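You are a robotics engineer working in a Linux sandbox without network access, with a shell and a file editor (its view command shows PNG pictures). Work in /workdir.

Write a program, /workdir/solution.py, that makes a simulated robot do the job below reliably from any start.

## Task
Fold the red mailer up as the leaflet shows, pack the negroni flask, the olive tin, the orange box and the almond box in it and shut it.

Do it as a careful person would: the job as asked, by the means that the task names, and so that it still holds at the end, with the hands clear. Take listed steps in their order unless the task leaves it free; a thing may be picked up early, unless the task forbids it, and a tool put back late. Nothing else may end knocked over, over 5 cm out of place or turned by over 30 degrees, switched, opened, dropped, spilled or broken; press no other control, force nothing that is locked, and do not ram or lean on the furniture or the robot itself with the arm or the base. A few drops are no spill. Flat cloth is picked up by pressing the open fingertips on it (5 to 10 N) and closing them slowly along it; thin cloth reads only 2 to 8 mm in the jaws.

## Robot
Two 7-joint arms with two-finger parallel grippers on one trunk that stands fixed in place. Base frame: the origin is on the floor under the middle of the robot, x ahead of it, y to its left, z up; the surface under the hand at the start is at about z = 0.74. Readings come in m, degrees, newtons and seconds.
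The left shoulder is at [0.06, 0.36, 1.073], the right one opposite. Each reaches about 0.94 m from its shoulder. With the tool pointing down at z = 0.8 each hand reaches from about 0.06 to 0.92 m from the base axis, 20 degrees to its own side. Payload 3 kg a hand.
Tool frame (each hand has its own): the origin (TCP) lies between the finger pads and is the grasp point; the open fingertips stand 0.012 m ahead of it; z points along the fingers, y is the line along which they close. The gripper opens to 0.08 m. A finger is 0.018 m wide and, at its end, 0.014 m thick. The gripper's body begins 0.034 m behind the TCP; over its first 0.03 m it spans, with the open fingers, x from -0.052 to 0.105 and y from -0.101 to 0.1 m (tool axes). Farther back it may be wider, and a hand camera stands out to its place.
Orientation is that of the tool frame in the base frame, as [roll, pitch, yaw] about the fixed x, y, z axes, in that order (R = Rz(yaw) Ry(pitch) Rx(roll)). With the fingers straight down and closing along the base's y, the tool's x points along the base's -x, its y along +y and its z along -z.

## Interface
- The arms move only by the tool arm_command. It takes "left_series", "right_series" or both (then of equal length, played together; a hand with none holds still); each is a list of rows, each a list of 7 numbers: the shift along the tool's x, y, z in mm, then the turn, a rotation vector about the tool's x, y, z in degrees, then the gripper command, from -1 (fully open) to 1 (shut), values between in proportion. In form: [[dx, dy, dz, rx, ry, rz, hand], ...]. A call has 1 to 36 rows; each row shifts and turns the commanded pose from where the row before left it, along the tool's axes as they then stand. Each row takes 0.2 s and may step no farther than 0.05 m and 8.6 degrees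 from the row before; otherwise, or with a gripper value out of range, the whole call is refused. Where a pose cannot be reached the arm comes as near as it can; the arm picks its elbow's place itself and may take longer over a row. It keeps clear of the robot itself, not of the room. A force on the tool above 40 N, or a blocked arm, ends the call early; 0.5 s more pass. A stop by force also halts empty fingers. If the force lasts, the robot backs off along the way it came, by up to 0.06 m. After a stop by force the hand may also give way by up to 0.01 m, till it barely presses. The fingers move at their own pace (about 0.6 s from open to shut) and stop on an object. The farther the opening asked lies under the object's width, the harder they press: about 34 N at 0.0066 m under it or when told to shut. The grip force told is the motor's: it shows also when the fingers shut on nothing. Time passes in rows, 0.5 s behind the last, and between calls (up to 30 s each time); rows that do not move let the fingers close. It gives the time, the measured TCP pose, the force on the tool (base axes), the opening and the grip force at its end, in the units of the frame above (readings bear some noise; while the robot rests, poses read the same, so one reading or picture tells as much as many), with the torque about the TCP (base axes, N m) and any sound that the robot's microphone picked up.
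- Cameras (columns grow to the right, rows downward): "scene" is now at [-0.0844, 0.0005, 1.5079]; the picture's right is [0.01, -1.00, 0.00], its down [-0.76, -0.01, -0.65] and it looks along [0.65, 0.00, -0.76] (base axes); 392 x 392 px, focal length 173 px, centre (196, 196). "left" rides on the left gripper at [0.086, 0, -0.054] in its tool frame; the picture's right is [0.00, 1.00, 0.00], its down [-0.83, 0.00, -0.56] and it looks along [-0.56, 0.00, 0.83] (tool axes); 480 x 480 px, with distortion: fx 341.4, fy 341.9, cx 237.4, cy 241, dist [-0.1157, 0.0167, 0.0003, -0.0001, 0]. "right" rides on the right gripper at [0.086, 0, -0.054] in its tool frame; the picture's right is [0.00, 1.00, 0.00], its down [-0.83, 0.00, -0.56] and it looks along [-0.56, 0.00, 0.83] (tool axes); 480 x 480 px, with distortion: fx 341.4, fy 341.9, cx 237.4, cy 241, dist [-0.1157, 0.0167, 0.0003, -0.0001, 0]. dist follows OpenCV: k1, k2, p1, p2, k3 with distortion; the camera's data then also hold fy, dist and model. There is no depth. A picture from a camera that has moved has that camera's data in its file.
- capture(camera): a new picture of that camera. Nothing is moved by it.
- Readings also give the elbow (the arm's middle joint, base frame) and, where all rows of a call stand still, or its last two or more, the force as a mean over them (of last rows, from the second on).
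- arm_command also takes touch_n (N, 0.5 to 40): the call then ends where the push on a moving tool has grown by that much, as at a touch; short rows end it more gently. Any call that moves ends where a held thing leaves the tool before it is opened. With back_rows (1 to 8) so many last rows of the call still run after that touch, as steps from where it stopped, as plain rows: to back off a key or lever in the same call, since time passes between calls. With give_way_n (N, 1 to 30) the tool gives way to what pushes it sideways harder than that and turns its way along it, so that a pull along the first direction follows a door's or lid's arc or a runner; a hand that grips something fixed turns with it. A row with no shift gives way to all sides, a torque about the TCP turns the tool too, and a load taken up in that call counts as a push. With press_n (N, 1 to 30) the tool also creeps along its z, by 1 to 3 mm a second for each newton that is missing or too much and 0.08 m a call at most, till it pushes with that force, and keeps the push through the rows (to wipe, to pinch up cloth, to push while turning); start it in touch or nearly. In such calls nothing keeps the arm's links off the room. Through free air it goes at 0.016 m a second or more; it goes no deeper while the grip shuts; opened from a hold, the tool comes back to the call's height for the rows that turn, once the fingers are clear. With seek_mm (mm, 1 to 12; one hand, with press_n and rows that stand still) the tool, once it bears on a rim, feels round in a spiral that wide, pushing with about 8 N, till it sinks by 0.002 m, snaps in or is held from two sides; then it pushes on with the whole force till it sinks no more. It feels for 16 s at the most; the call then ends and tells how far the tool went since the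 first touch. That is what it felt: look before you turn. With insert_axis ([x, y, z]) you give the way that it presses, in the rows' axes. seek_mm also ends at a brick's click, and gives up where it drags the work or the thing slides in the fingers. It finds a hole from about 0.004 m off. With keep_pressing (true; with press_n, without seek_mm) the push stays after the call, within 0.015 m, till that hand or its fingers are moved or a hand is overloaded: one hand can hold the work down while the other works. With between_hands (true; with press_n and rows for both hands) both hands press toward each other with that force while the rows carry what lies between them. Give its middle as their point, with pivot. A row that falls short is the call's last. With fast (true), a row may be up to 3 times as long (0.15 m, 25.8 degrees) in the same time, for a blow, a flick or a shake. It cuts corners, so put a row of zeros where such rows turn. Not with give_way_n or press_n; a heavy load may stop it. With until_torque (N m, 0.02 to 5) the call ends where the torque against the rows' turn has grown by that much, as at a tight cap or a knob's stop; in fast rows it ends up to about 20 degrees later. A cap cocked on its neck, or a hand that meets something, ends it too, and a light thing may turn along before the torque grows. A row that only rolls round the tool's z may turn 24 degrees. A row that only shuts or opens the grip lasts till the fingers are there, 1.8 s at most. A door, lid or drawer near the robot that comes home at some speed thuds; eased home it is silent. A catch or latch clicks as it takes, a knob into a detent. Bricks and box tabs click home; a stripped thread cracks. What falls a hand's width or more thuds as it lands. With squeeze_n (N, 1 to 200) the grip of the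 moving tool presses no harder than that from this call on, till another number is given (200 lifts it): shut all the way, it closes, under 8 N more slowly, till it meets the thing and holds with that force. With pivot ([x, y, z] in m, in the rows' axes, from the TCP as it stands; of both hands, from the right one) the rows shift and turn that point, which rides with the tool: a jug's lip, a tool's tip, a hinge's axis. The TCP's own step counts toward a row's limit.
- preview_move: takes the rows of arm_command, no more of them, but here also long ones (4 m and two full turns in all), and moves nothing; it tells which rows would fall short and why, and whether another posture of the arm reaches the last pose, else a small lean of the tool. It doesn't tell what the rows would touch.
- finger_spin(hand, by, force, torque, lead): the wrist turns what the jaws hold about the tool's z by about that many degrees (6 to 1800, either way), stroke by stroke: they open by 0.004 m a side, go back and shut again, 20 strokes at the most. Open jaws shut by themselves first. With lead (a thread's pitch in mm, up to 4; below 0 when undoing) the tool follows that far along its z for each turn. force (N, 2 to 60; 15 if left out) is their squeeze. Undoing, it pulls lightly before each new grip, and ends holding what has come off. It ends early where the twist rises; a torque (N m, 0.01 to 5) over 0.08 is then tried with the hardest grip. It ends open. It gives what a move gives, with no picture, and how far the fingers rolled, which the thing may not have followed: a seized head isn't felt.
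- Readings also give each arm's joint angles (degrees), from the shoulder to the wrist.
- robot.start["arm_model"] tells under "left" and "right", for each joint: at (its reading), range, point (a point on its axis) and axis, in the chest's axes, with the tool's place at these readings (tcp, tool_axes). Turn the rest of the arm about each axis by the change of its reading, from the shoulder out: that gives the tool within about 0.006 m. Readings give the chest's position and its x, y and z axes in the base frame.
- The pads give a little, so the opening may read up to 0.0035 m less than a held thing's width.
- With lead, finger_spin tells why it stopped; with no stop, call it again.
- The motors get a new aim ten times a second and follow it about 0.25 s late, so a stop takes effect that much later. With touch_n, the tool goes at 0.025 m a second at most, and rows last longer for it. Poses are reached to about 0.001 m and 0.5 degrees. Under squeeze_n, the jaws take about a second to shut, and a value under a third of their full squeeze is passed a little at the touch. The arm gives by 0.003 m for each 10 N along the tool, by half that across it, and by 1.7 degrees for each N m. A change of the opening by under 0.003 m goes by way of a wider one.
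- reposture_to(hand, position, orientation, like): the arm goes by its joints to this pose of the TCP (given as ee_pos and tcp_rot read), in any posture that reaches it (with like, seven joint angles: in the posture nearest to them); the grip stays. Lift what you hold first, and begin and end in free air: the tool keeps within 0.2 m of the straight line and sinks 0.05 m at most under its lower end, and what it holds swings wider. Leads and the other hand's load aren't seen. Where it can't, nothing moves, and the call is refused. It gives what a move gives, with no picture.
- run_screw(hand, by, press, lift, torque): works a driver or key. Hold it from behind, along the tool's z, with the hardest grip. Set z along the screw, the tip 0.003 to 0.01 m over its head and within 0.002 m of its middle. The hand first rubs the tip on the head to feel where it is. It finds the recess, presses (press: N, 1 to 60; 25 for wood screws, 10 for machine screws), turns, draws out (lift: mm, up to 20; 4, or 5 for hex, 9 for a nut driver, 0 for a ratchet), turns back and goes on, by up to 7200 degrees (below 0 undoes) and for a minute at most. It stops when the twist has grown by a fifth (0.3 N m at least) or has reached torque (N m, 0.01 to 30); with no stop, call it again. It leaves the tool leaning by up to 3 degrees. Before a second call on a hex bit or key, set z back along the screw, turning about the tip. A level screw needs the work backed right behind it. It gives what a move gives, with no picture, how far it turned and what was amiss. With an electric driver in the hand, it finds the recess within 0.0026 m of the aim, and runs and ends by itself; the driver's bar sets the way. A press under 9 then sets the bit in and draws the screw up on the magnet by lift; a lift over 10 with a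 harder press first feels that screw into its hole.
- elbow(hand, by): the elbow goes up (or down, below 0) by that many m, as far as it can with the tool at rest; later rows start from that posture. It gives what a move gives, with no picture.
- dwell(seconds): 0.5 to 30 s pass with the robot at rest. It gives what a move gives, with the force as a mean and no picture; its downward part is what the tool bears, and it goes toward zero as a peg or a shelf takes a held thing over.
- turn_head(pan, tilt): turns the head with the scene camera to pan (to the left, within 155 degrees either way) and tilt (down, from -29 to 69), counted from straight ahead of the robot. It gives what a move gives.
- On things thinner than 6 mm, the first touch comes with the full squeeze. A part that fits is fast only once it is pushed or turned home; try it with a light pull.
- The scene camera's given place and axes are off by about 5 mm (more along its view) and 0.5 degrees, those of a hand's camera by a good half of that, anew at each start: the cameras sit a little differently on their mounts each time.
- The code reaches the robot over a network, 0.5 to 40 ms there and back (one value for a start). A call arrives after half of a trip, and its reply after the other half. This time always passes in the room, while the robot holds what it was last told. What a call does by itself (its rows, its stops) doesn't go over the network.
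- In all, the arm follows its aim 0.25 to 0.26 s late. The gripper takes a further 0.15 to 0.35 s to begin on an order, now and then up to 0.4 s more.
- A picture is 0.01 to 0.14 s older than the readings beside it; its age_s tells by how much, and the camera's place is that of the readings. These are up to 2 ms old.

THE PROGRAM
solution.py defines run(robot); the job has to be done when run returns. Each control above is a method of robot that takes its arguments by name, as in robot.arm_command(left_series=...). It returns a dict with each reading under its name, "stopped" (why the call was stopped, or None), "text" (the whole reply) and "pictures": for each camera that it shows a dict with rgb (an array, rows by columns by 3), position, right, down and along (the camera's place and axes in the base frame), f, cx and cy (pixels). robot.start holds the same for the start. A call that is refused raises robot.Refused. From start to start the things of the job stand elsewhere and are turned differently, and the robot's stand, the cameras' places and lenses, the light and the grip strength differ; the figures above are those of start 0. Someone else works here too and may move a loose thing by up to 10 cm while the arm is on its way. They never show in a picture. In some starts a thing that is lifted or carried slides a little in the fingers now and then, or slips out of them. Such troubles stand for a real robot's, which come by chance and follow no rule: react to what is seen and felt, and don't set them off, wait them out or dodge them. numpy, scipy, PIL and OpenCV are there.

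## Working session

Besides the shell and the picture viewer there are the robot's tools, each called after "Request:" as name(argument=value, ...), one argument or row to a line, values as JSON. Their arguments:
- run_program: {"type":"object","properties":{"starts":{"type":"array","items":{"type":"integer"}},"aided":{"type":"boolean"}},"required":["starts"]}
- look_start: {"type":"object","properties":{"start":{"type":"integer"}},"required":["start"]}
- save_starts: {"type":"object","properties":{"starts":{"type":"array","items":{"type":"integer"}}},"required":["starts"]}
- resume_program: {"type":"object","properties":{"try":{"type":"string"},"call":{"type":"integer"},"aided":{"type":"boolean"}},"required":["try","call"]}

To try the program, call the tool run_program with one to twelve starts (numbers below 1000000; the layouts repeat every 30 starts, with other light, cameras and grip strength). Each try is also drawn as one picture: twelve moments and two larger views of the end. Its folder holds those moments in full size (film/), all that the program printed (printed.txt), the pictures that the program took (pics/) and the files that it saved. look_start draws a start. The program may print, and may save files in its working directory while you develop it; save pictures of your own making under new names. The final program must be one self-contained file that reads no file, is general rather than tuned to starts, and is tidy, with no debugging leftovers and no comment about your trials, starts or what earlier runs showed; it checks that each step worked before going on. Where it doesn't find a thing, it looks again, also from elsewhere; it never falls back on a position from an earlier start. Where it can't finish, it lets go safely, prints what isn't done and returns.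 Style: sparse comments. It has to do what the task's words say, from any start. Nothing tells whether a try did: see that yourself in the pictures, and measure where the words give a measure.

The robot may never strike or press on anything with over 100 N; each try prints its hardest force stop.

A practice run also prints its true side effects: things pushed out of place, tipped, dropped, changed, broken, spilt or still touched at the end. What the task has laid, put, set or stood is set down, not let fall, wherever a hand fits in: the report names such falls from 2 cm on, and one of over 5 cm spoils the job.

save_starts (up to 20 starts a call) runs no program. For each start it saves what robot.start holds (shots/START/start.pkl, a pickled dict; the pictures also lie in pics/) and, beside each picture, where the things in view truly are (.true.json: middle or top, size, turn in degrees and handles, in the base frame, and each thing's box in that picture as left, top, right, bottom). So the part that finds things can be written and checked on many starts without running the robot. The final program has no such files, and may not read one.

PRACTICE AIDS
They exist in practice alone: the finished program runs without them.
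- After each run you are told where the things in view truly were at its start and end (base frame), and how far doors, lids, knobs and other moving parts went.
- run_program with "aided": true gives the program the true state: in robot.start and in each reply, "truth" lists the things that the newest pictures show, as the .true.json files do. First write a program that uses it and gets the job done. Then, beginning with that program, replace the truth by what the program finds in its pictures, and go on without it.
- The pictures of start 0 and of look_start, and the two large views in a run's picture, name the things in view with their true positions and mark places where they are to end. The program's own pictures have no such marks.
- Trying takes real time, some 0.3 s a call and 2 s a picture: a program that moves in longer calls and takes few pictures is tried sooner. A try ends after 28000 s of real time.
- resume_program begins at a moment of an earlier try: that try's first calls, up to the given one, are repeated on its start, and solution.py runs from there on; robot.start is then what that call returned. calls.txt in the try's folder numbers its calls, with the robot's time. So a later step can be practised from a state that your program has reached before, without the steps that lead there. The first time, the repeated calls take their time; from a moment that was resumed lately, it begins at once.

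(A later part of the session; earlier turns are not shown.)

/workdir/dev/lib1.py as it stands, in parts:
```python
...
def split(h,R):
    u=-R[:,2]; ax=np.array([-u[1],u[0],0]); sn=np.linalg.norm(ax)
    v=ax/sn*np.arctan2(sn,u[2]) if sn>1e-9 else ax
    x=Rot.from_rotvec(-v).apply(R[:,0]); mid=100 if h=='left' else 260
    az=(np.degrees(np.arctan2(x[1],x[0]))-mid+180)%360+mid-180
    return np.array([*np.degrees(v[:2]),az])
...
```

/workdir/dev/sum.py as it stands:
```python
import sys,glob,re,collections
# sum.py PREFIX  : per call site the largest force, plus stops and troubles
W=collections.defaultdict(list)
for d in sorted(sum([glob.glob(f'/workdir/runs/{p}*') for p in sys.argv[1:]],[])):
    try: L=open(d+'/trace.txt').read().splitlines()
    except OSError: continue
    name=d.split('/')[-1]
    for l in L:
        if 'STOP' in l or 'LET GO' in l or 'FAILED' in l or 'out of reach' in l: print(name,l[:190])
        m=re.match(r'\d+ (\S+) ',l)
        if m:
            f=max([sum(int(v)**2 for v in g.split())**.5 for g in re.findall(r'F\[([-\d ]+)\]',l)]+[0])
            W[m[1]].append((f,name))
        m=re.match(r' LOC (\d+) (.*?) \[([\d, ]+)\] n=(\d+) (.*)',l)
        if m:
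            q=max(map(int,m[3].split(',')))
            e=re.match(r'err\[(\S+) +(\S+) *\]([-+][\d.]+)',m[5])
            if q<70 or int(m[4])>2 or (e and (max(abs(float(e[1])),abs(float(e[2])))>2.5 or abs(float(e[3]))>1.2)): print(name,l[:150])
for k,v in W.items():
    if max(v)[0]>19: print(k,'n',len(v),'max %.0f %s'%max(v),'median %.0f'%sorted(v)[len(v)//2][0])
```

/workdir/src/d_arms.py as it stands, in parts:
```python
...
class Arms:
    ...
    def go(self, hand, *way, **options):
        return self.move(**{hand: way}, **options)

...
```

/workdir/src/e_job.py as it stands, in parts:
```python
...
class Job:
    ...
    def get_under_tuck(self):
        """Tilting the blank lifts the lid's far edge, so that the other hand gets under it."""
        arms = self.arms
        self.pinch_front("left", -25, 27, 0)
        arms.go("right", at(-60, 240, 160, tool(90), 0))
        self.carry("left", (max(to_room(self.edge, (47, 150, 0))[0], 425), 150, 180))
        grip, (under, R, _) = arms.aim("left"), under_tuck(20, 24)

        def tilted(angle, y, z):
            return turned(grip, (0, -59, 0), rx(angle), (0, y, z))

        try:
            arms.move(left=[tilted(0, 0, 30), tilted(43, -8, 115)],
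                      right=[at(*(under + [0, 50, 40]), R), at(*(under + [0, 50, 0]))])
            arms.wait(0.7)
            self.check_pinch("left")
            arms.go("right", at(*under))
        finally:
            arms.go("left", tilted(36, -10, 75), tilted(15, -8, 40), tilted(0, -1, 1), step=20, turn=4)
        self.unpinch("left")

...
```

```bash
cd /workdir; rm -rf src_103; cp -r src src_103; python3 dev/sum.py 103 | cut -c1-250; grep -n -B12 -A12 "LET GO" runs/103_start172/trace.txt | cut -c1-240
```

```text
103_start169 274 bring:947<lay_in:1375 L[-274 -10 35]F[1 0 0]w0 box[-1 -1 0]-0t0 STOP stopped in row 8 (left hand): the held thing left the tool; the commanded pose is now the 
103_start172 107 get_under_tuck:1172 L[-24 -61 30]F[0 -1 0]w3 box[0 -2 12]+0t11 fw=99 STOP stopped in row 12 (left hand): the force on the tool passed its limit at 40 N (the reading
103_start172 == LET GO Failed('stopped in row 12 (left hand): the force on the tool passed its limit at 40 N (the readings are from after the stop); the commanded pose is now the measured one')
103_start174 227 close_side:1303 L[-88 -5 22]F[0 1 1]w26 box[-1 -2 0]-2t0 liw=70 lwt=89 STOP stopped in row 9 (left hand): the held thing left the tool; the commanded pose is now the 
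hold_flat:1080<fold_front:1103 n 4 max 21 103_start172 median 13
hold_flat:1081<fold_front:1103 n 6 max 23 103_start174 median 20
fold_front:1104 n 4 max 21 103_start172 median 21
fold_front:1105 n 4 max 20 103_start174 median 19
fold_front:1106 n 4 max 23 103_start172 median 21
fold_front:1107 n 4 max 20 103_start174 median 20
fold_front:1108 n 4 max 21 103_start172 median 21
hold_flat:1081<fold_back:1189 n 8 max 23 103_start172 median 20
fold_back:1194 n 4 max 22 103_start172 median 21
fold_back:1195 n 4 max 24 103_start172 median 22
fold_back:1196 n 4 max 23 103_start172 median 22
fold_back:1197 n 4 max 21 103_start172 median 20
fold_back:1204 n 4 max 24 103_start169 median 23
94-96 pinch_front:1121 L[-26 -69 81]F[0 1 0]w40 box[0 1 0]+0t0 
95-97 pinch_front:1122 L[-25 -58 30]F[0 0 0]w40 box[0 1 0]+0t0 
96-98 pinch_front:1123 L[-25 -59 29]F[0 1 0]w3 box[-1 5 1]+0t0 fw=82 
97-99 pinch_front:1124 L[-26 -57 30]F[0 1 6]w3 box[-1 3 1]+0t0 fw=89 
98-100 get_under_tuck:1158 L[-26 -57 30]F[1 1 6]w3 R[-60 239 161]F[0 0 0]w0 box[-1 3 1]+0t0 
99-101 carry:1144 L[-25 -58 30]F[0 1 4]w3 box[-1 2 1]+0t0 
100-102 carry:1146 L[-14 -299 29]F[-1 2 4]w3 box[3 -237 1]+7t0 
101-103 carry:1152 L[-26 -58 29]F[3 1 10]w3 box[-1 1 1]+0t0 
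102-104 get_under_tuck:1166 L[-25 -85 133]F[0 0 0]w3 R[-41 305 56]F[-1 0 0]w0 box[0 -8 108]+0t4 fw=44 
103-105 get_under_tuck:1168 box[0 -8 108]+0t4 
104-106 get_under_tuck:1170 R[-39 255 55]F[-1 0 0]w0 box[0 -8 107]+0t4 
105-107 get_under_tuck:1172 L[-24 -61 30]F[0 -1 0]w3 box[0 -2 12]+0t11 fw=99 STOP stopped in row 12 (left hand): the force on the tool passed its limit at 40 N (the reading
106:== LET GO Failed('stopped in row 12 (left hand): the force on the tool passed its limit at 40 N (the readings are from after the stop); the commanded pose is now the measured one')
107-109 release:786 L[449 211 30]F[1 0 -1]w35 box[425 152 12]-180t11 fw=87 
108-110 let_go:796 L[449 214 109]F[0 0 0]w35 R[464 -171 101]F[0 0 0]w0 box[425 151 1]-180t0 
109-111 rise:889<let_go:796 L[448 211 332]F[0 1 0]w35 box[425 151 1]-180t0 
110-112 rise:889<let_go:796 R[464 -171 331]F[0 0 -1]w0 box[425 151 1]-180t0 
111-113 take_stock:803 L[520 300 365]F[0 1 -1]w35 box[425 151 1]-180t0 
112-114 take_stock:803 R[520 -300 365]F[-1 0 -1]w0 box[425 151 1]-180t0 
113-115 look_over_table:824 L[450 330 231]F[0 0 0]w0 R[450 -331 231]F[0 0 0]w0 box[425 151 1]-180t0 
114-118 look_over_table:824 L[520 300 365]F[0 0 0]w0 R[520 -299 364]F[-1 0 0]w0 box[425 151 1]-180t0 
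115- LOC 120 back [91, 91, 54, 91] n=2 err[-1.5 0.7]-0.6 f=82 b=-1 lbe=0 rbe=0
116- FIND 120 negroni flask [544. 457. 178.] true [546. 455. 9.] 180.0 t0
117- FIND 120 olive tin [413. 457. 179.] true [414. 456. 9.] -1.0 t0
118- FIND 120 orange box [650. -451. 1.] true [650. -454. 9.] 0.0 t0
```

```bash
cd /workdir; for s in 169 173 174; do grep -A16 "STEP 3" runs/103_start$s/trace.txt | cut -c1-200 | tail -13; echo; done; sed -n 118,140p runs/103_start172/trace.txt | cut -c1-200; grep -E "^(9[5-9]|10[0-9]) " runs/103_start172/joints.txt
```

```text
95 pinch_front:1124 L[-26 -60 28]F[-1 0 0]w3 box[-2 0 1]-0t0 fw=90 
96 get_under_tuck:1158 R[-59 239 159]F[1 0 0]w0 box[-1 0 1]-0t0 
97 carry:1144 L[-25 -60 30]F[0 1 -1]w3 box[-1 0 2]-0t0 
98 carry:1146 L[-19 -232 30]F[1 0 0]w3 box[4 -172 2]+1t1 
99 carry:1152 L[-26 -60 29]F[-1 0 0]w3 box[-2 0 1]+0t0 
100 get_under_tuck:1166 L[-25 -86 135]F[0 0 -2]w3 R[-39 305 56]F[0 0 0]w0 box[0 -9 109]+0t5 fw=43 
101 get_under_tuck:1168 box[0 -9 109]+0t5 
102 get_under_tuck:1170 R[-41 254 54]F[-1 0 0]w0 box[0 -9 109]+0t5 
103 get_under_tuck:1172 L[-26 -61 29]F[0 -1 2]w3 box[-2 -2 11]+0t10 bw=3 fw=100 l=3 
104 unpinch:1134 L[-26 -61 29]F[-1 1 1]w55 box[-2 -3 11]+1t10 fw=85 
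105 unpinch:1136 L[-27 -69 88]F[0 -1 0]w55 box[-2 -4 11]+1t10 
106 fold_back:1188 L[-148 -20 91]F[0 1 0]w30 box[-1 -7 11]+1t10 
107 hold_flat:1078<fold_back:1189 L[-153 -23 14]F[1 0 2]w30 box[-1 -8 6]+1t5 lfe=-26 l=6 

125 pinch_front:1124 L[-25 -60 27]F[0 0 0]w2 box[-1 -1 1]+0t1 fw=90 
126 get_under_tuck:1158 R[-60 240 161]F[0 0 1]w0 box[-1 0 2]+0t1 
127 carry:1144 L[-25 -59 29]F[1 0 0]w2 box[-1 0 3]+0t1 
128 carry:1146 L[-29 -237 29]F[0 0 0]w2 box[-5 -178 3]-1t1 
129 carry:1152 L[-25 -60 27]F[0 0 0]w2 box[-1 -1 2]+0t1 
130 get_under_tuck:1166 L[-25 -87 134]F[-1 0 -1]w2 R[-39 305 55]F[-1 -1 0]w0 box[0 -11 110]+0t5 fw=43 
131 get_under_tuck:1168 box[0 -11 110]+0t5 
132 get_under_tuck:1170 R[-39 255 56]F[0 -1 -1]w0 box[0 -11 110]+0t5 
133 get_under_tuck:1172 L[-25 -61 29]F[1 0 -1]w2 box[0 -3 13]+0t10 bw=3 fw=100 l=3 
134 unpinch:1134 L[-25 -61 29]F[0 0 0]w55 box[-1 -3 12]+1t11 fw=85 
135 unpinch:1136 L[-25 -69 89]F[-1 0 0]w55 box[0 -4 12]+1t11 
136 fold_back:1188 L[-150 -22 87]F[0 1 0]w30 box[0 -6 12]+1t11 
137 hold_flat:1078<fold_back:1189 L[-151 -21 16]F[0 1 2]w30 box[0 -7 7]+1t6 lfe=-27 

105 pinch_front:1124 L[-25 -60 28]F[-1 1 3]w3 box[-1 0 1]+0t0 fw=90 
106 get_under_tuck:1158 L[-25 -60 28]F[0 -1 3]w3 R[-60 238 158]F[0 0 0]w0 box[-1 0 0]+0t0 
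107 carry:1144 L[-25 -60 29]F[0 1 0]w3 box[-1 0 2]+0t0 
108 carry:1146 L[-25 -183 30]F[1 1 0]w3 box[-1 -124 2]-1t1 
109 carry:1152 L[-25 -59 28]F[0 0 -1]w3 box[-1 1 1]-0t0 
110 get_under_tuck:1166 L[-24 -86 135]F[0 0 0]w3 R[-41 305 58]F[0 0 0]w0 box[1 -9 110]-0t5 fw=42 
111 get_under_tuck:1168 box[1 -9 109]-0t5 
112 get_under_tuck:1170 R[-40 255 56]F[0 0 0]w0 box[1 -8 109]-0t5 
113 get_under_tuck:1172 L[-25 -60 29]F[0 1 1]w3 box[0 -1 13]-0t11 bw=3 fw=100 
114 unpinch:1134 L[-24 -60 29]F[0 -1 -1]w55 box[1 -1 12]+1t11 fw=85 
115 unpinch:1136 L[-25 -67 88]F[-1 0 -1]w55 box[1 -2 12]+1t11 
116 fold_back:1188 L[-148 -23 90]F[0 0 1]w30 box[2 -5 12]+1t11 
117 hold_flat:1078<fold_back:1189 L[-153 -21 14]F[-1 0 2]w30 box[1 -5 7]+1t5 lfe=-28 l=6 

 FIND 120 orange box [650. -451. 1.] true [650. -454. 9.] 0.0 t0
 FIND 120 almond box [541. -453. 1.] true [541. -454. 10.] 0.0 t0
121 pinch_front:1121 L[-25 -70 79]F[0 0 0]w40 box[-1 1 1]-1t0 
122 pinch_front:1122 L[-26 -62 26]F[0 0 0]w40 box[-1 1 1]-1t0 
123 pinch_front:1123 L[-26 -63 25]F[-1 -1 0]w3 box[-1 0 1]-1t0 fw=82 
124 pinch_front:1124 L[-24 -59 27]F[1 0 -1]w3 box[1 1 1]+0t1 fw=89 
125 get_under_tuck:1158 R[-62 239 160]F[0 0 -1]w0 box[1 1 1]+0t1 
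126 carry:1144 L[-24 -58 29]F[0 0 0]w3 box[1 1 3]+0t1 
127 carry:1146 L[-26 -57 29]F[0 0 -1]w3 box[0 3 3]-1t1 
128 carry:1152 L[-24 -59 27]F[0 0 1]w3 box[1 1 1]-0t1 
129 get_under_tuck:1166 L[-24 -84 135]F[0 0 1]w3 R[-40 306 56]F[0 1 0]w0 box[1 -6 107]-0t7 fw=41 
130 get_under_tuck:1168 box[2 -6 107]-0t6 
131 get_under_tuck:1170 R[-40 255 56]F[0 1 0]w0 box[2 -6 111]-0t3 fw=44 
132 get_under_tuck:1172 L[-25 -59 30]F[0 0 -1]w3 box[0 0 12]-0t11 bw=3 fw=100 
133 unpinch:1134 L[-25 -59 29]F[0 0 0]w55 box[1 -1 13]+1t11 fw=85 
134 unpinch:1136 L[-24 -67 88]F[0 0 0]w55 box[1 -3 12]+1t11 lfe=-28 
135 fold_back:1188 L[-150 -24 89]F[1 0 1]w30 box[1 -5 12]+1t11 
136 hold_flat:1078<fold_back:1189 L[-152 -19 13]F[0 0 2]w30 box[1 -7 6]-0t4 l=7 
137 hold_flat:1079<fold_back:1189 L[-152 -19 10]F[0 0 4]w30 box[1 -8 6]-0t2 
138 hold_flat:1080<fold_back:1189 L[-153 -19 8]F[5 1 13]w30 box[1 -8 3]-0t1 l=9 tf=3 
139 hold_flat:1081<fold_back:1189 L[-153 -19 7]F[7 -1 19]w30 box[1 -8 3]-0t1 
140 hold_flat:1081<fold_back:1189 L[-153 -19 7]F[7 0 19]w30 box[1 -8 3]-0t1 
141 hold_flat:1081<fold_back:1189 L[-153 -19 7]F[8 -1 22]w30 box[1 -8 3]-0t0 
96 144s [  29   21   15  134    4   21 -148] [ 15 -14  -4 156  -1  38 -76]
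97 146s [  31   29   13  131    1   16 -145] [ 15 -14  -4 156  -1  38 -76]
98 147s [  31   29   13  131    1   15 -145] [ 15 -14  -4 156  -1  38 -76]
99 148s [  40   29    6  128   -6   23 -137] [ 15 -14  -4 156  -1  38 -76]
100 149s [  40   29    5  128   -6   23 -137] [ 11 -14  -8 161  -3  32 -77]
101 150s [  40   29    5  128   -6   23 -136] [ 11 -14  -7 161  -3  32 -76]
102 154s [  17   18    3  151   -4   11 -156] [ 11 -14  -7 161  -3  32 -76]
103 154s [  17   18    3  151   -4   11 -156] [ 11 -14  -7 161  -3  32 -76]
104 158s [ -91   54   78  157  -26   24 -168] [  25   23  -14  142   92   58 -160]
105 159s [ -91   54   78  157  -26   24 -168] [  25   23  -14  142   92   58 -160]
106 160s [ -91   54   78  157  -26   24 -168] [  28   24  -10  140   97   54 -158]
107 163s [ -21   23   33  149  -43   15 -128] [  28   24  -10  140   97   55 -159]
109 165s [ -21   23   33  149  -43   15 -128] [  28   24  -10  140   97   55 -159]
```

```bash
cd /workdir; grep -h "get_under_tuck" runs/09[0-9]_*/trace.txt runs/10[013]_*/trace.txt | grep -E "STOP" | cut -c1-200; echo; for d in runs/09[5-9]_* runs/10[013]_*; do [ -f $d/trace.txt ] && echo $d $(grep -h "get_under_tuck" $d/trace.txt | sed -n 5p | cut -c1-120); done
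```

```text
107 get_under_tuck:1172 L[-24 -61 30]F[0 -1 0]w3 box[0 -2 12]+0t11 fw=99 STOP stopped in row 12 (left hand): the force on the tool passed its limit at 40 N (the reading

runs/095_start149 123 get_under_tuck:1160 L[-26 -61 29]F[0 -1 0]w2 box[-1 -3 13]+1t10 bw=3 fw=100
runs/095_start156 122 get_under_tuck:1160 L[-26 -61 28]F[1 -1 0]w2 box[1 -3 11]-0t10 bw=3 fw=100 l=3
runs/096_start149 123 get_under_tuck:1160 L[-25 -59 29]F[0 -1 -1]w2 box[0 -1 13]-0t10 bw=3 fw=100
runs/096_start158 138 get_under_tuck:1160 L[-25 -61 31]F[0 0 -1]w2 box[1 -2 12]-0t10 bw=3 fw=100 l=3
runs/097_start149 123 get_under_tuck:1160 L[-26 -60 29]F[-1 0 0]w3 box[-1 -2 13]-0t10 bw=3 fw=100
runs/097_start170 123 get_under_tuck:1160 L[-26 -58 28]F[1 -1 4]w2 box[-1 -1 11]+0t11 bw=3 fw=101 l=3
runs/098_start145 125 get_under_tuck:1169 L[-26 -60 32]F[1 -1 0]w3 box[0 -2 15]+0t10 bw=3 fw=99
runs/098_start146 119 get_under_tuck:1169 L[-25 -61 29]F[0 -1 0]w3 box[-1 -3 12]+0t11 bw=3 fw=100
runs/098_start150 110 get_under_tuck:1169 L[-25 -60 29]F[0 -1 -2]w2 box[-1 -2 12]+0t10 bw=3 fw=100 l=3
runs/098_start151 120 get_under_tuck:1169 L[-23 -60 28]F[-1 -1 0]w3 box[0 -2 12]+1t11 bw=3 fw=101 l=3
runs/098_start152 118 get_under_tuck:1169 L[-26 -61 29]F[0 0 0]w3 box[-2 -3 12]+0t10 bw=3 fw=100 l=3
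runs/098_start153 146 get_under_tuck:1169 L[-24 -61 28]F[-1 -1 -1]w3 box[1 -2 12]+1t11 bw=3 fw=100 l=3
runs/099_start145 124 get_under_tuck:1170 L[-24 -59 29]F[1 -1 -1]w3 box[-1 -1 12]+0t10 bw=3 fw=100 l=3
runs/099_start151 134 get_under_tuck:1170 L[-23 -59 28]F[-1 0 3]w3 box[1 -1 11]+0t11 bw=3 fw=100
runs/100_start155 129 get_under_tuck:1170 L[-25 -60 29]F[0 0 1]w3 box[-1 -1 11]-0t11 bw=3 fw=100 l=3
runs/100_start157 142 get_under_tuck:1170 L[-25 -58 28]F[0 0 2]w3 box[0 0 12]+0t11 bw=3 fw=100 l=3
runs/100_start159 122 get_under_tuck:1170 L[-25 -60 29]F[0 -1 0]w3 box[2 -2 13]-0t11 bw=3 fw=100
runs/100_start161 122 get_under_tuck:1170 L[-24 -59 29]F[0 -2 -1]w3 box[0 -1 15]+0t10 bw=3 fw=99 l=3
runs/101_start166 110 get_under_tuck:1170 L[-25 -60 28]F[0 0 0]w2 box[0 -2 12]-0t11 bw=3 fw=100 l=3
runs/101_start167 105 get_under_tuck:1170 L[-25 -59 31]F[1 -3 -1]w3 R[-40 254 54]F[0 3 0]w0 box[-2 -1 14]+1t9 bw=4 fw=98 l=4
runs/101_start168 122 get_under_tuck:1170 L[-26 -60 30]F[0 0 0]w2 box[-3 -2 13]-0t10 bw=3 fw=100 l=3
runs/101_start169 101 get_under_tuck:1170 L[-26 -62 30]F[1 0 0]w3 box[-2 -4 12]-0t10 bw=3 fw=100
runs/101_start171 109 get_under_tuck:1170 L[-24 -58 30]F[-1 -1 0]w3 box[1 -1 14]+0t11 bw=3 fw=100 l=3
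runs/101_start172 111 get_under_tuck:1170 L[-25 -66 29]F[2 -16 1]w7 R[-42 262 56]F[0 14 5]w0 box[-1 -16 2]+0t1 fw=104 l=19 tf=7
runs/103_start169 103 get_under_tuck:1172 L[-26 -61 29]F[0 -1 2]w3 box[-2 -2 11]+0t10 bw=3 fw=100 l=3
runs/103_start172 107 get_under_tuck:1172 L[-24 -61 30]F[0 -1 0]w3 box[0 -2 12]+0t11 fw=99 STOP stopped in row 12 (left hand): the force o
runs/103_start173 133 get_under_tuck:1172 L[-25 -61 29]F[1 0 -1]w2 box[0 -3 13]+0t10 bw=3 fw=100 l=3
runs/103_start174 113 get_under_tuck:1172 L[-25 -60 29]F[0 1 1]w3 box[0 -1 13]-0t11 bw=3 fw=100
```

```bash
cd /workdir; python3 - <<'E'
p='src/e_job.py'; s=open(p).read()
s=s.replace("""            arms.go("left", tilted(36, -10, 75), tilted(15, -8, 40), tilted(0, -1, 1), step=20, turn=4)
""","""            arms.go("left", tilted(36, -10, 75), tilted(15, -8, 40), tilted(3, -2, 12), step=20, turn=4)
            arms.go("left", tilted(0, -1, 2), step=2.5)
""")
open(p,'w').write(s)
E
cat src/b_shapes.py src/c_vision.py; sed -n 322,341p src/e_job.py
```

```text
# ---------------------------------------------------------------- shapes

CARD = 3.0
MIDDLE = np.array([0.0, 55.0, 0.0])  # of the flat blank

# length, width, height
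THINGS = {
    "negroni flask": (95, 44, 19),
    "olive tin": (70, 46, 19),
    "orange box": (70, 46, 18),
    "almond box": (68, 44, 20),
}


def rectangle(x0, x1, y0, y1):
    return [(x0, y0), (x1, y0), (x1, y1), (x0, y1)]


def mailer_panels():
    """name: (parent, a point of the crease, the way it extends from there, outline)"""
    tuck = [(81.5, 232), (81.5, 263), (79, 273), (71.5, 280.3), (61.5, 283)]
    ear = [(95, 62), (148.6, 62), (148.6, 99), (125, 113.5), (95, 113.5)]
    wing = [(87, 119.5), (100, 123.7), (110, 131.3), (120, 142.7), (128, 154), (135.5, 168),
            (135.5, 207), (87, 224)]
    panels = {
        "base": (None, (0, 59), (0, -1), rectangle(-98.3, 98.3, -59, 59)),
        "front": ("base", (0, -59), (0, -1), rectangle(-95, 95, -117, -59)),
        "back": ("base", (0, 59), (0, 1), rectangle(-95, 95, 59, 117.7)),
        "lid": ("back", (0, 117.7), (0, 1), rectangle(-87, 87, 117.7, 232)),
        "tuck": ("lid", (0, 232), (0, 1), tuck + [(-x, y) for x, y in tuck[::-1]]),
    }
    for hand, m in SIDE.items():
        for name, parent, crease, outline in (
            ("front ear", "front", 95, [(x, -y) for x, y in ear]),
            ("back ear", "back", 95, ear),
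            ("wing", "lid", 87, wing),
            ("outer", "base", 98.3, rectangle(98.3, 157.5, -59, 59)),
            ("top", hand + " outer", 157.5, rectangle(157.5, 164, -56, 56)),
            ("inner", hand + " top", 164, [(164, -56), (219.5, -52), (219.5, 52), (164, 56)]),
        ):
            panels[f"{hand} {name}"] = (parent, (m * crease, 0), (m, 0),
                                        [(m * x, y) for x, y in outline])
    return panels


def fold_states():
    """For each fold the angle from which it counts as made, and the states that a go at it can leave."""
    def states(names, *rows):
        return [dict(zip(names, row)) for row in rows]

    folds = {
        "front": (65, states(("front", "left front ear", "right front ear"), (0, 0, 0), (40, 0, 0), (85, -24, -24))),
        "back": (65, states(("back", "left back ear", "right back ear"), (0, 0, 0), (40, 0, 0), (82, -12, -12))),
        "tuck": (35, states(("tuck",), (0,), (55,))),
        "lid": (85, states(("lid", "tuck"), (0, 55), (35, 60), (65, 95), (90, 90))),
    }
    folds["back"][1].append({"base": 18, "back": 18})  # tipped over onto the lid
    for hand in HANDS:
        side = [f"{hand} {name}" for name in ("front ear", "back ear", "outer", "top", "inner")]
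        ears = [(front, back, 0, 0, 0) for front in (-22, 80) for back in (-10, 80)]
        folds[hand + " ears"] = (55, states(side[:2], *ears))
        folds[hand + " outer"] = (80, states(side, *ears, (80, 80, 48, 0, 0), (82, 82, 50, 45, 65), (90, 90, 90, 81, 98)))
    return folds


PANELS = mailer_panels()
FOLDS = fold_states()


def prism(outline, z0, z1):
    return np.array([(x, y, z) for z in (z0, z1) for x, y in outline], float)


def mailer_solids(pose, folds):
    placed, solids = {None: (rz(pose[2]), np.array([pose[0], pose[1], 0]))}, []
    for name, (parent, crease, way, outline) in PANELS.items():
        R, t = placed[parent]
        if folds.get(name):
            Q = turning(np.array([way[1], -way[0], 0]) * folds[name])
            c = np.array([*crease, CARD / 2])
            R, t = R @ Q, t + R @ (c - Q @ c)
        placed[name] = R, t
        solids.append(prism(outline, 0, CARD) @ R.T + t)
    return solids


def thing_corners(name):
    length, width, height = THINGS[name]
    if name != "negroni flask":
        return prism(rectangle(-length / 2, length / 2, -width / 2, width / 2), 0, height)
    return np.vstack([prism(rectangle(-length / 2, 27, -width / 2, width / 2), 2, height - 2),
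                      prism(rectangle(35, length / 2, -7, 7), 5, height - 5)])


# ---------------------------------------------------------------- vision

# yellow and pink, as they look inside the mailer
TINTS_INSIDE = {"card": (0.45, 0.7), "negroni flask": (0.15, 0.12), "olive tin": (0.45, -0.42),
                "orange box": (1.55, -0.3), "almond box": (-0.55, 0.05)}


class View:
    """A hand camera's picture, with its colours taken relative to the table's."""

    def __init__(self, hand, picture, opening, white=None):
        self.hand = hand
        self.position = np.array(picture["position"]) * 1000 - [0, 0, TABLE_Z]
        self.axes = np.array([picture[k] for k in ("right", "down", "along")])
        self.focal = np.array([picture["f"], picture.get("fy", picture["f"])])
        self.middle = np.array([picture["cx"], picture["cy"]])
        self.dist = np.array(picture.get("dist", np.zeros(5)), float)
        self.mount = np.zeros(6)
        rgb = cv2.GaussianBlur(np.asarray(picture["rgb"], np.float32), (0, 0), 0.9)
        self.white = table_colour(rgb) if white is None else white
        self.rgb = rgb / self.white
        self.light = np.log(self.rgb.mean(2) + 6)
        r, g, b = np.log(self.rgb + 5).transpose(2, 0, 1)
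        warm, cool = r - g, b - g
        red = np.clip(0.6 * warm + np.minimum(cool + 0.1, 0), 0, 0.45)
        # Closing bridges the card's tan cut edges.
        self.red = cv2.morphologyEx(red, cv2.MORPH_CLOSE, cv2.getStructuringElement(cv2.MORPH_ELLIPSE, (7, 7)))
        self.yellow, self.pink = 0.5 * warm - 0.85 * cool, 0.85 * warm + 0.5 * cool
        rows, columns = np.mgrid[:rgb.shape[0], :rgb.shape[1]]
        below = rows - self.middle[1] - 0.25 * self.focal[1]
        beside = np.abs(columns - self.middle[0]) - 58 - 1.7 * opening
        self.clear = np.float32((below < 0) | (beside > 0.68 * below))

    def camera(self, mount=None):
        mount = self.mount if mount is None else mount
        return self.position + mount[:3] @ self.axes, turning(mount[3:]) @ self.axes

    def project(self, points, mount=None):
        position, axes = self.camera(mount)
        p = (points - position) @ axes.T
        q = np.clip(p[..., :2] / np.maximum(p[..., 2:], 1), -1.6, 1.6)
        k1, k2, p1, p2, k3 = self.dist
        r2 = (q * q).sum(-1, keepdims=True)
        skew = r2 * [p2, p1] + 2 * q * (q @ [p2, p1])[..., None]
        return (q * (1 + r2 * (k1 + r2 * (k2 + r2 * k3))) + skew) * self.focal + self.middle

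    def on_plane(self, pixels, z):
        q = ((pixels - self.middle) / self.focal).reshape(-1, 1, 2)
        q = cv2.undistortPoints(q, np.eye(3), self.dist)[:, 0]
        position, axes = self.camera()
        rays = np.c_[q, np.ones(len(q))] @ axes
        return position + rays * (z - position[2]) / np.minimum(rays[:, 2:], -1e-3)

    def coloured(self, name):
        """About 1 at the rim of that thing. Shade tints the table yellow, glare the orange box pink."""
        yellow, pink = self.yellow, self.pink
        return {"negroni flask": np.maximum(pink / 0.25, yellow / 0.42),
                "olive tin": np.minimum(-pink / 0.17, 2 - np.abs(yellow - 0.1) / 0.5),
                "orange box": np.minimum(np.maximum(yellow / 0.42, pink / 0.13), 2 - pink / 0.6),
                "almond box": -yellow / 0.3}[name]

    def name_by_colour(self, points):
        yellow, pink = (sample(image, self.project(points)) for image in (self.yellow, self.pink))
        if np.percentile(pink, 95) > 0.19:
            return "negroni flask"
        if np.median(yellow) < -0.2:
            return "almond box"
        return "orange box" if np.median(pink + 0.55 * yellow) > 0 else "olive tin"


def table_colour(rgb):
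    pixels = rgb[::4, ::4].reshape(-1, 3)
    pixels = pixels[(pixels[:, 1] > np.percentile(pixels[:, 1], 60)) & (pixels.max(1) < 250)]
    return np.median(pixels / pixels[:, 1:2], 0).astype(np.float32)


def sample(image, pixels):
    flat = np.float32(pixels).reshape(-1, pixels.shape[-2], 2)
    values = cv2.remap(np.float32(image), flat, None, cv2.INTER_LINEAR)
    return values.reshape(pixels.shape[:-1])


def ground(xs, ys, z=0.0):
    return np.stack(np.broadcast_arrays(xs[:, None], ys[None], z), -1)


def silhouette(view, solids):
    """Points round the solids' outline as (corner, corner, share), with outward normals."""
    cover = np.zeros(view.light.shape, np.uint8)
    marks, normals, first = [], [], 0
    for solid in solids:
        corners = view.project(solid)
        hull = cv2.convexHull(np.float32(corners), returnPoints=False)[:, 0]
        cv2.fillPoly(cover, [np.int32(corners[hull] * 16)], 1, shift=4)
        for i, j in zip(hull, np.roll(hull, -1)):
            along = corners[j] - corners[i]
            n = int(np.linalg.norm(along) / 6)
            marks += [(first + i, first + j, (k + 0.5) / n) for k in range(n)]
            normals += [np.array([along[1], -along[0]]) / np.linalg.norm(along) for _ in range(n)]
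        first += len(solid)
    marks, normals = np.reshape(marks, (-1, 3)), np.reshape(normals, (-1, 2))
    if not len(marks):
        return marks, normals
    pixels = view.project(marked(np.vstack(solids), marks))
    around = pixels[:, None] + normals[:, None] * np.array([-6, 3.5, 7])[:, None]
    keep = (sample(cover, around)[:, 1:].max(1) < 0.5) & (sample(view.clear, around).min(1) > 0.9)
    return marks[keep], normals[keep]


def marked(corners, marks):
    share = marks[:, 2:]
    return corners[marks[:, 0].astype(int)] * (1 - share) + corners[marks[:, 1].astype(int)] * share


def edge_offsets(view, pixels, normals, reach):
    """How far along each normal the red ends, and whether it does at all."""
    steps = np.arange(-reach - 3, reach + 3.1, 0.5)
    line = pixels[:, None] + normals[:, None] * steps[:, None]
    profile = sample(view.red, line)
    drop = profile[:, :-12] - profile[:, 12:]
    fine = np.maximum(profile[:, 4:-8] - profile[:, 8:-4], 0)
    offsets = steps[6:-6]
    usable = (drop > 0.15) & (profile[:, 12:] < 0.2) & (sample(view.clear, line)[:, 12:] > 0.9)
    score = fine * usable * (1 - 0.5 * np.abs(offsets) / reach)
    weight = fine ** 2 * (np.abs(offsets - offsets[score.argmax(1)][:, None]) < 1.6)
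    return weight @ offsets / (weight.sum(1) + 1e-9), score.max(1) > 0.03


def fit_mailer(views, pose, folds, loose=(), calibrate=False, reaches=(16, 9, 5, 3)):
    """Moves the mailer's shape onto its outline in the pictures.

    Returns the pose, the folds with the loose ones measured, and the share of the outline
    that the pictures bear out. With calibrate, the views also learn their cameras' mounts.
    """
    prior = np.array([*pose, *(folds.get(name, 0) for name in loose)], float)
    spread = np.array([30, 30, 10] + [8] * len(loose))
    n = len(prior)
    if calibrate:
        prior = np.r_[prior, np.zeros(12)]
        spread = np.r_[spread, np.tile([3, 3, 5, 0.3, 0.3, 0.3], 2)]

    def angles(values):
        return {**folds, **dict(zip(loose, values[3:n]))}

    def mount(view, values):
        return values[n:].reshape(2, 6)[HANDS.index(view.hand)] if calibrate else view.mount

    def misses(values):
        corners = np.vstack(mailer_solids(values[:3], angles(values)))
        return np.concatenate([[]] + [
            ((view.project(marked(corners, marks), mount(view, values)) - seen) * normals).sum(1)
            for view, marks, normals, seen in edges])

    def cost(values, scale):
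        miss = misses(values)
        softened = np.sign(miss) * scale * np.sqrt(np.log1p((miss / scale) ** 2))
        return np.r_[softened, 1.5 * (values - prior) / spread]

    values = prior.copy()
    for reach in reaches:
        edges, expected = [], 0
        solids = mailer_solids(values[:3], angles(values))
        for view in views:
            marks, normals = silhouette(view, solids)
            if len(marks):
                pixels = view.project(marked(np.vstack(solids), marks))
                offsets, found = edge_offsets(view, pixels, normals, reach)
                seen = pixels + normals * offsets[:, None]
                edges.append((view, marks[found], normals[found], seen[found]))
                expected += len(marks)
        values = least_squares(cost, values, args=(reach / 3,), x_scale=spread, max_nfev=8).x
        for view in views:
            view.mount = mount(view, values)
    return values[:3], angles(values), (np.abs(misses(values)) < 2).sum() / max(expected, 40)


def overlap(views, pose, folds):
    """How well the mailer's shape covers the red in the pictures, from 0 to 1."""
    both = either = 0
    for view in views:
        cover, red = np.zeros(view.light.shape, np.uint8), view.red > 0.24
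        for solid in mailer_solids(pose, folds):
            cv2.fillPoly(cover, [cv2.convexHull(np.int32(view.project(solid) * 16))], 1, shift=4)
        both += (view.clear * (cover & red)).sum()
        either += (view.clear * (cover | red)).sum()
    return both / max(either, 1)


def search_blank(views, cell=4.0, half=66):
    """The best match of the flat blank in the views, taken as seen from above."""
    xs, ys = np.arange(50, 1150, cell), np.arange(-800, 800, cell)
    votes = counts = 0
    for view in views:
        pixels = view.project(ground(xs, ys, CARD))
        seen = sample(view.clear, pixels)
        votes = votes + seen * (2 * sample(view.red > 0.24, pixels) - 1)
        counts = counts + seen
    red = np.float32(votes / np.maximum(counts, 1))
    best = (-np.inf, ROOM)
    for yaw in range(-180, 180, 4):
        stencil = np.zeros((2 * half + 1, 2 * half + 1), np.float32)
        for *_, outline in PANELS.values():
            corners = (np.array(outline) - MIDDLE[:2]) @ rz(yaw)[:2, :2].T / cell + half
            cv2.fillPoly(stencil, [np.int32(corners[:, ::-1] * 16)], 1, shift=4)
        stencil = 1.5 * stencil - 0.5 * cv2.dilate(stencil, np.ones((7, 7)))
        _, score, _, (j, i) = cv2.minMaxLoc(cv2.matchTemplate(red, stencil, cv2.TM_CCORR))
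        if score > best[0]:
            best = score, (*to_room((xs[i + half], ys[j + half], yaw), -MIDDLE)[:2], yaw)
    return best[1]


def find_table(views):
    """The pose of the table's front edge at y = 0, and the table's span along that edge."""
    xs, ys = np.arange(200, 620, 1.0), np.arange(-480, 481, 6.0)
    points = []
    for view in views:
        pixels = view.project(ground(xs, ys))
        light = sample(view.light, pixels)
        usable = (sample(view.clear, pixels) > 0.99) & (sample(view.red > 0.24, pixels) < 0.01)
        rise = (light[6:] - light[:-6]) * (usable[6:] & usable[:-6])
        rise = cv2.blur(rise, (1, 5))
        points += [(xs[i + 3], y) for y, i, top in zip(ys, rise.argmax(0), rise.max(0)) if top > 0.15]
    if len(points) < 30:
        return None
    x, y = np.array(points).T
    lines = [(at, slope) for slope in np.arange(-0.3, 0.3, 0.004) for at in (x - slope * y)[::4]]
    at, slope = max(lines, key=lambda line: (np.abs(x - line[0] - line[1] * y) < 4).sum())
    on = np.abs(x - at - slope * y) < 5
    if on.sum() < 30:
        return None
    slope, at = np.polyfit(y[on], x[on], 1)
    edge = (at, 0.0, -np.degrees(np.arctan(slope)))
    span = []
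    for sign in (-1, 1):
        across = sign * np.arange(380, 760, 3.0)
        drops, counts = 0, 0
        for view in views:
            pixels = view.project(to_room(edge, ground(np.arange(20, 420, 5.0), across)))
            light, seen = sample(view.light, pixels), sample(view.clear, pixels) > 0.99
            seen = seen[:, 4:] & seen[:, :-4]
            drops = drops + (seen & (light[:, :-4] - light[:, 4:] > 0.15)).sum(0)
            counts = counts + seen.sum(0)
        ends = (counts < 20) | (drops > 0.6 * counts)
        span.append(across[2 + (ends.argmax() if ends.any() else len(ends) - 1)])
    return edge, span


def blobs(view, name, hidden):
    """Outlines of patches of the thing's colour, each with the share of its rim that is blurred."""
    colour = np.float32(view.coloured(name))
    contrast = [cv2.morphologyEx(np.float32(image), cv2.MORPH_GRADIENT, np.ones((5, 5)))
                for image in (colour / 0.45, view.light / 0.3)]
    shown = view.clear.copy()
    for solid in hidden:
        hull = cv2.convexHull(np.int32(view.project(solid)))
        cv2.fillPoly(shown, [hull], 0)
        cv2.polylines(shown, [hull], True, 0, 5)
    inside = cv2.erode(view.clear, np.ones((5, 5)), borderValue=0)
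    for level in (0.45, 0.7, 1, 1.35, 1.7):
        mask = cv2.morphologyEx(np.uint8(colour * shown > level), cv2.MORPH_CLOSE, np.ones((5, 5)))
        for contour in cv2.findContours(mask, cv2.RETR_EXTERNAL, cv2.CHAIN_APPROX_NONE)[0]:
            rim = np.float32(contour[:, 0])
            if cv2.contourArea(cv2.convexHull(rim)) > 250 and sample(inside, rim).mean() > 0.93:
                yield rim, mask, (sample(np.maximum(*contrast), rim) < 1).mean()


def find_thing(views, name, hidden):
    """The pose of the thing where it lies flat outside the hidden solids, or None."""
    corners = thing_corners(name)
    length, width, height = THINGS[name]
    level = height / 2
    label = prism(rectangle(-20, 4, -8, 8), height, height)
    top = ground(np.arange(-26, 27, 4), np.arange(-16, 17, 4), height)
    ways = np.array([(cosd(a), sind(a)) for a in range(0, 360, 10)]).T
    best = (3.2, None)
    for view in views:
        for rim, mask, blurred in blobs(view, name, hidden):
            seen = view.on_plane(rim, level)[:, :2]
            middle, sides, yaw = cv2.minAreaRect(np.float32(seen))
            if not (-25 < max(sides) - length < 30 and -10 < min(sides) - width < 30):
                continue
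            extents = (seen @ ways).max(0)

            def misses(values):
                outline = view.on_plane(view.project(to_room(values, corners)), level)
                return np.r_[(outline[:, :2] @ ways).max(0) + values[3] - extents, 2 * values[3]]

            for turn in range(0, 360 if name == "negroni flask" else 180, 90):
                result = least_squares(misses, [*middle, yaw + turn, 0], diff_step=1e-4, max_nfev=12)
                miss = np.sqrt(np.mean(result.fun ** 2)) + 6 * blurred
                if name == "negroni flask":
                    miss += 2 * (sample(mask, view.project(to_room(result.x, label))).mean() > 0.8)
                if miss < best[0] and view.name_by_colour(to_room(result.x, top)) == name:
                    best = miss, result.x[:3]
    return best[1]


def seen_packed(view, mailer, name):
    """Whether enough of the thing's colour shows on the floor of the open mailer."""
    pixels = view.project(to_room(mailer, ground(np.arange(-84, 85, 2), np.arange(-46, 53, 2), 30)))
    tints = np.stack([sample(view.yellow, pixels), sample(view.pink, pixels)], -1)
    nearest = np.linalg.norm(tints[..., None, :] - list(TINTS_INSIDE.values()), axis=-1).argmin(-1)
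    return 4 * (nearest == list(TINTS_INSIDE).index(name)).sum() > 600


        for x in sorted(np.arange(near + 75, 790, 10), key=lambda x: abs(x - 540)):
            if all(cv2.pointPolygonTest(hull, (x + dx, y), True) < -62 for hull in hulls for dx in (-15, 15)):
                return x, y
        raise Failed(f"there is no room to put the {name} aside")

    def put_aside(self, name):
        arms = self.arms
        hand = self.pick(name)
        x, y = self.free_place(name)
        if self.bring(hand, name, at(x, y, 36, tool(180, 4)), step=30):
            self.set_down(hand, 8, 70)
            self.things[name] = np.array([x, y, 0])
        else:
            self.things[name] = np.array([*arms.aim(hand)[0][:2], 0])
            arms.go(hand, jaws(76), *PAUSE)
        self.rise(hand, 115)
        if self.note_things(self.look(hand), [name]):
            self.find_again(name)

    def clear_room(self):
```

```bash
cd /workdir; ls dev | head -80; ls runs/103_start174 runs/103_start174/film; find . -iname "*leaf*" | head; awk 'length>120{print FILENAME": "FNR": "length}' src/*.py; python3 -m pyflakes solution.py 2>&1 | head -3; python3 -m pycodestyle --version 2>&1 | head -1
```

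```text
all_a.png
all_b.png
arm.py
b
e.py
hook.py
inj.py
last_inj.py
lg
lib0.py
lib1.py
mk
mkset.py
mont.py
moved.py
q.py
rect.py
res.pkl
set.pkl
sides.py
sum.py
survey.py
t.py
t1.py
t2.py
t3.py
t4.py
t5.py
t6.py
t7.py
t8.py
t9.py
top.py
tr
v.png
v2.png
vt.py
x.py
x1.py
x2.py
x3.py
runs/103_start174:
calls.txt
events.pkl
film
film.png
joints.txt
pics
printed.txt
solution.py
state.pkl
trace.txt

runs/103_start174/film:
00_0s.png
01_25s.png
02_61s.png
03_90s.png
04_116s.png
05_163s.png
06_205s.png
07_295s.png
08_371s.png
09_467s.png
10_645s.png
11_681s.png
src/b_shapes.py: 62: 122
python3.13: No module named pyflakes
python3.13: No module named pycodestyle
```

View /workdir/runs/103_start174/film.png

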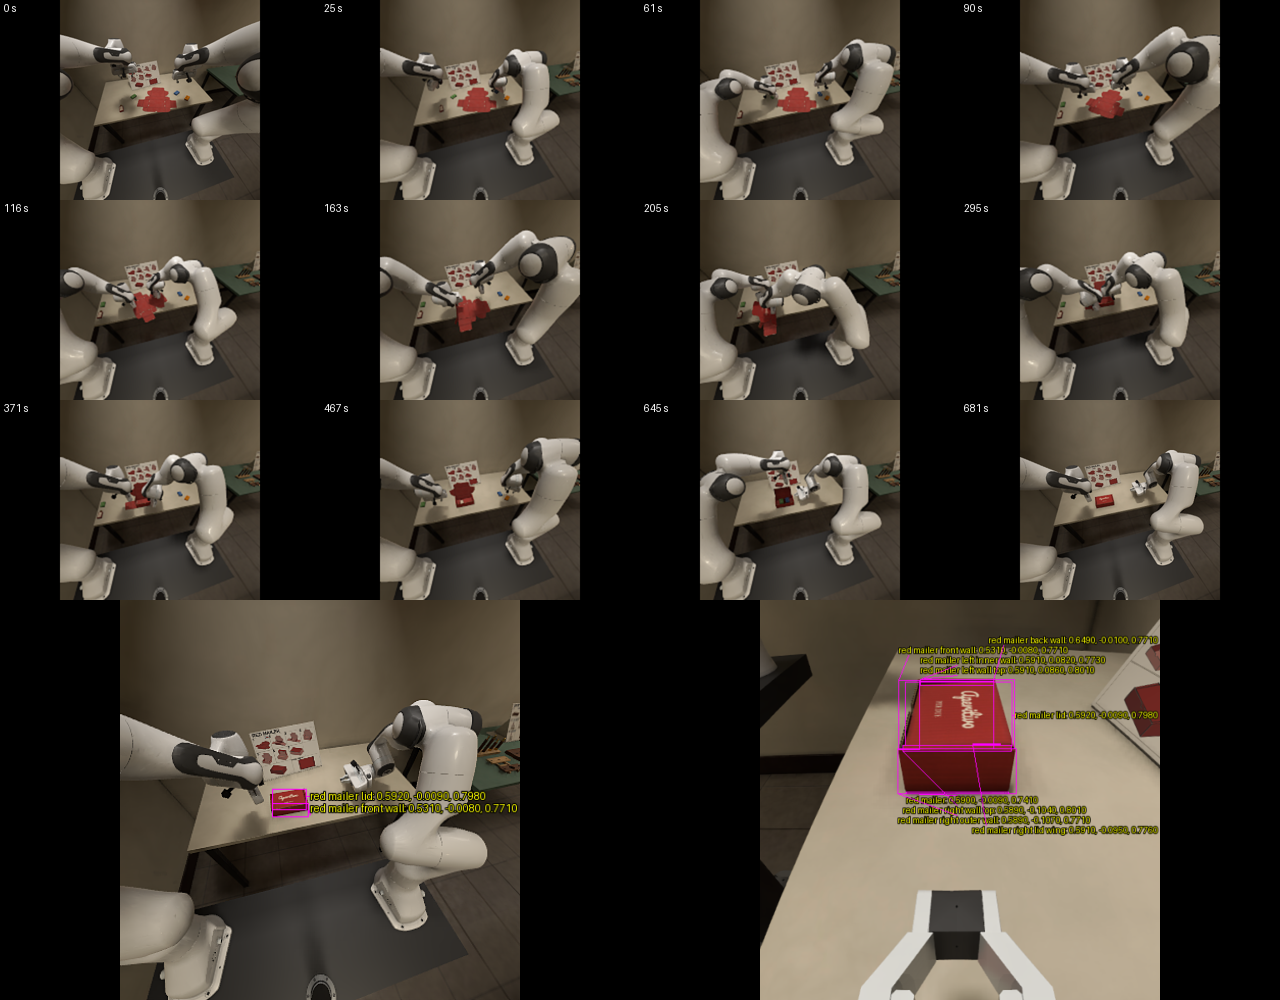

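```bash
cd /workdir; ls runs/103_start174/pics | head -20; python3 - <<'E'
import cv2,glob,numpy as np
fs=sorted(glob.glob('runs/103_start174/pics/*.png'))[:10]
ims=[cv2.resize(cv2.imread(f),(300,300)) for f in fs]
cv2.imwrite('dev/v.png',np.vstack([np.hstack(ims[:5]),np.hstack(ims[5:10])]))
E
```

```text
000_left.json
000_left.png
000_right.json
000_right.png
000_scene.json
000_scene.png
002_left.json
002_left.png
003_right.json
003_right.png
005_left.json
005_left.png
006_right.json
006_right.png
009_left.json
009_left.png
010_right.json
010_right.png
014_right.json
014_right.png
```

```bash
cd /workdir; ls runs | head -8; ls runs/001*/ runs/001*/pics | head -50; ls pics | head
```

```text
002_start1
004_start11
005_start11
006_start11
007_start11
008_start11
009_start11
010_start11ls: cannot access 'runs/001*/': No such file or directory
ls: cannot access 'runs/001*/pics': No such file or directory
```

```bash
cd /workdir; ls runs/002_start1 runs/002_start1/pics; python3 - <<'E'
import cv2,glob,numpy as np
fs=sorted(glob.glob('runs/002_start1/pics/*.png'))[:12]
print(fs)
ims=[cv2.resize(cv2.imread(f),(240,240)) for f in fs]
while len(ims)%6: ims.append(ims[0]*0)
cv2.imwrite('dev/v.png',np.vstack([np.hstack(ims[i:i+6]) for i in range(0,len(ims),6)]))
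E
```

```text
runs/002_start1:
pics

runs/002_start1/pics:
000_left.json
000_left.png
000_right.json
000_right.png
000_scene.json
000_scene.png
['runs/002_start1/pics/000_left.png', 'runs/002_start1/pics/000_right.png', 'runs/002_start1/pics/000_scene.png']
```

View /workdir/dev/v.png

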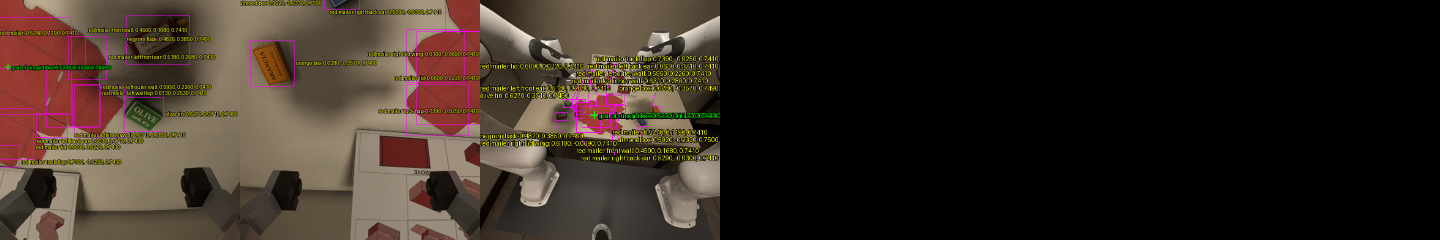

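```bash
cd /workdir; python3 - <<'E'
import cv2,glob,numpy as np
fs=sorted(glob.glob('runs/004_start11/pics/*.png'))[:18]
print([f.split('/')[-1] for f in fs])
ims=[cv2.resize(cv2.imread(f),(200,200)) for f in fs]
while len(ims)%6: ims.append(ims[0]*0)
cv2.imwrite('dev/v.png',np.vstack([np.hstack(ims[i:i+6]) for i in range(0,len(ims),6)]))
E
```

```text
['000_left.png', '000_right.png', '000_scene.png', '003_left.png', '006_left.png', '008_left.png', '010_left.png', '013_left.png', '015_left.png']
```

View /workdir/dev/v.png

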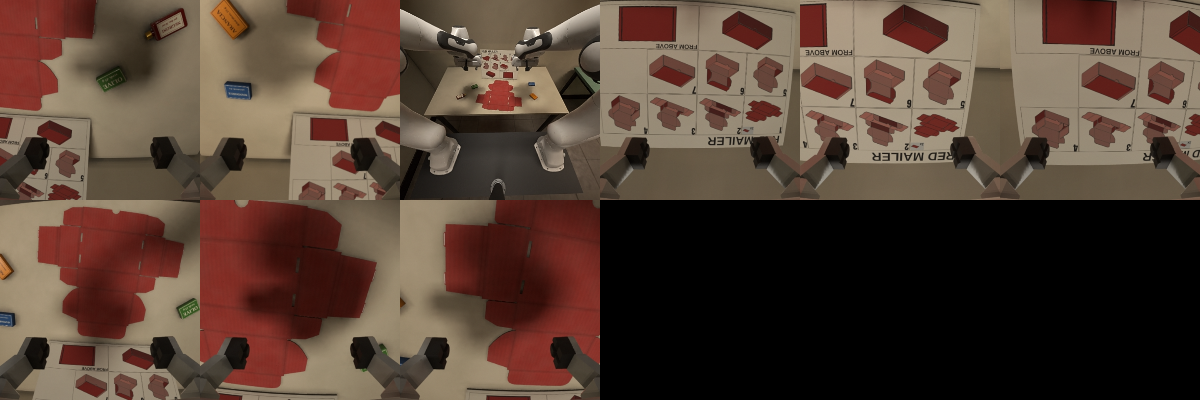

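```bash
cd /workdir; python3 - <<'E'
import cv2,glob,numpy as np
a=cv2.imread('runs/004_start11/pics/006_left.png')[::-1,::-1][80:400]
b=cv2.imread('runs/004_start11/pics/008_left.png')[::-1,::-1][80:400]
cv2.imwrite('dev/v.png',cv2.resize(np.hstack([a,b]),None,fx=1.7,fy=1.7,interpolation=cv2.INTER_CUBIC))
E
```

```text
(no output)
```

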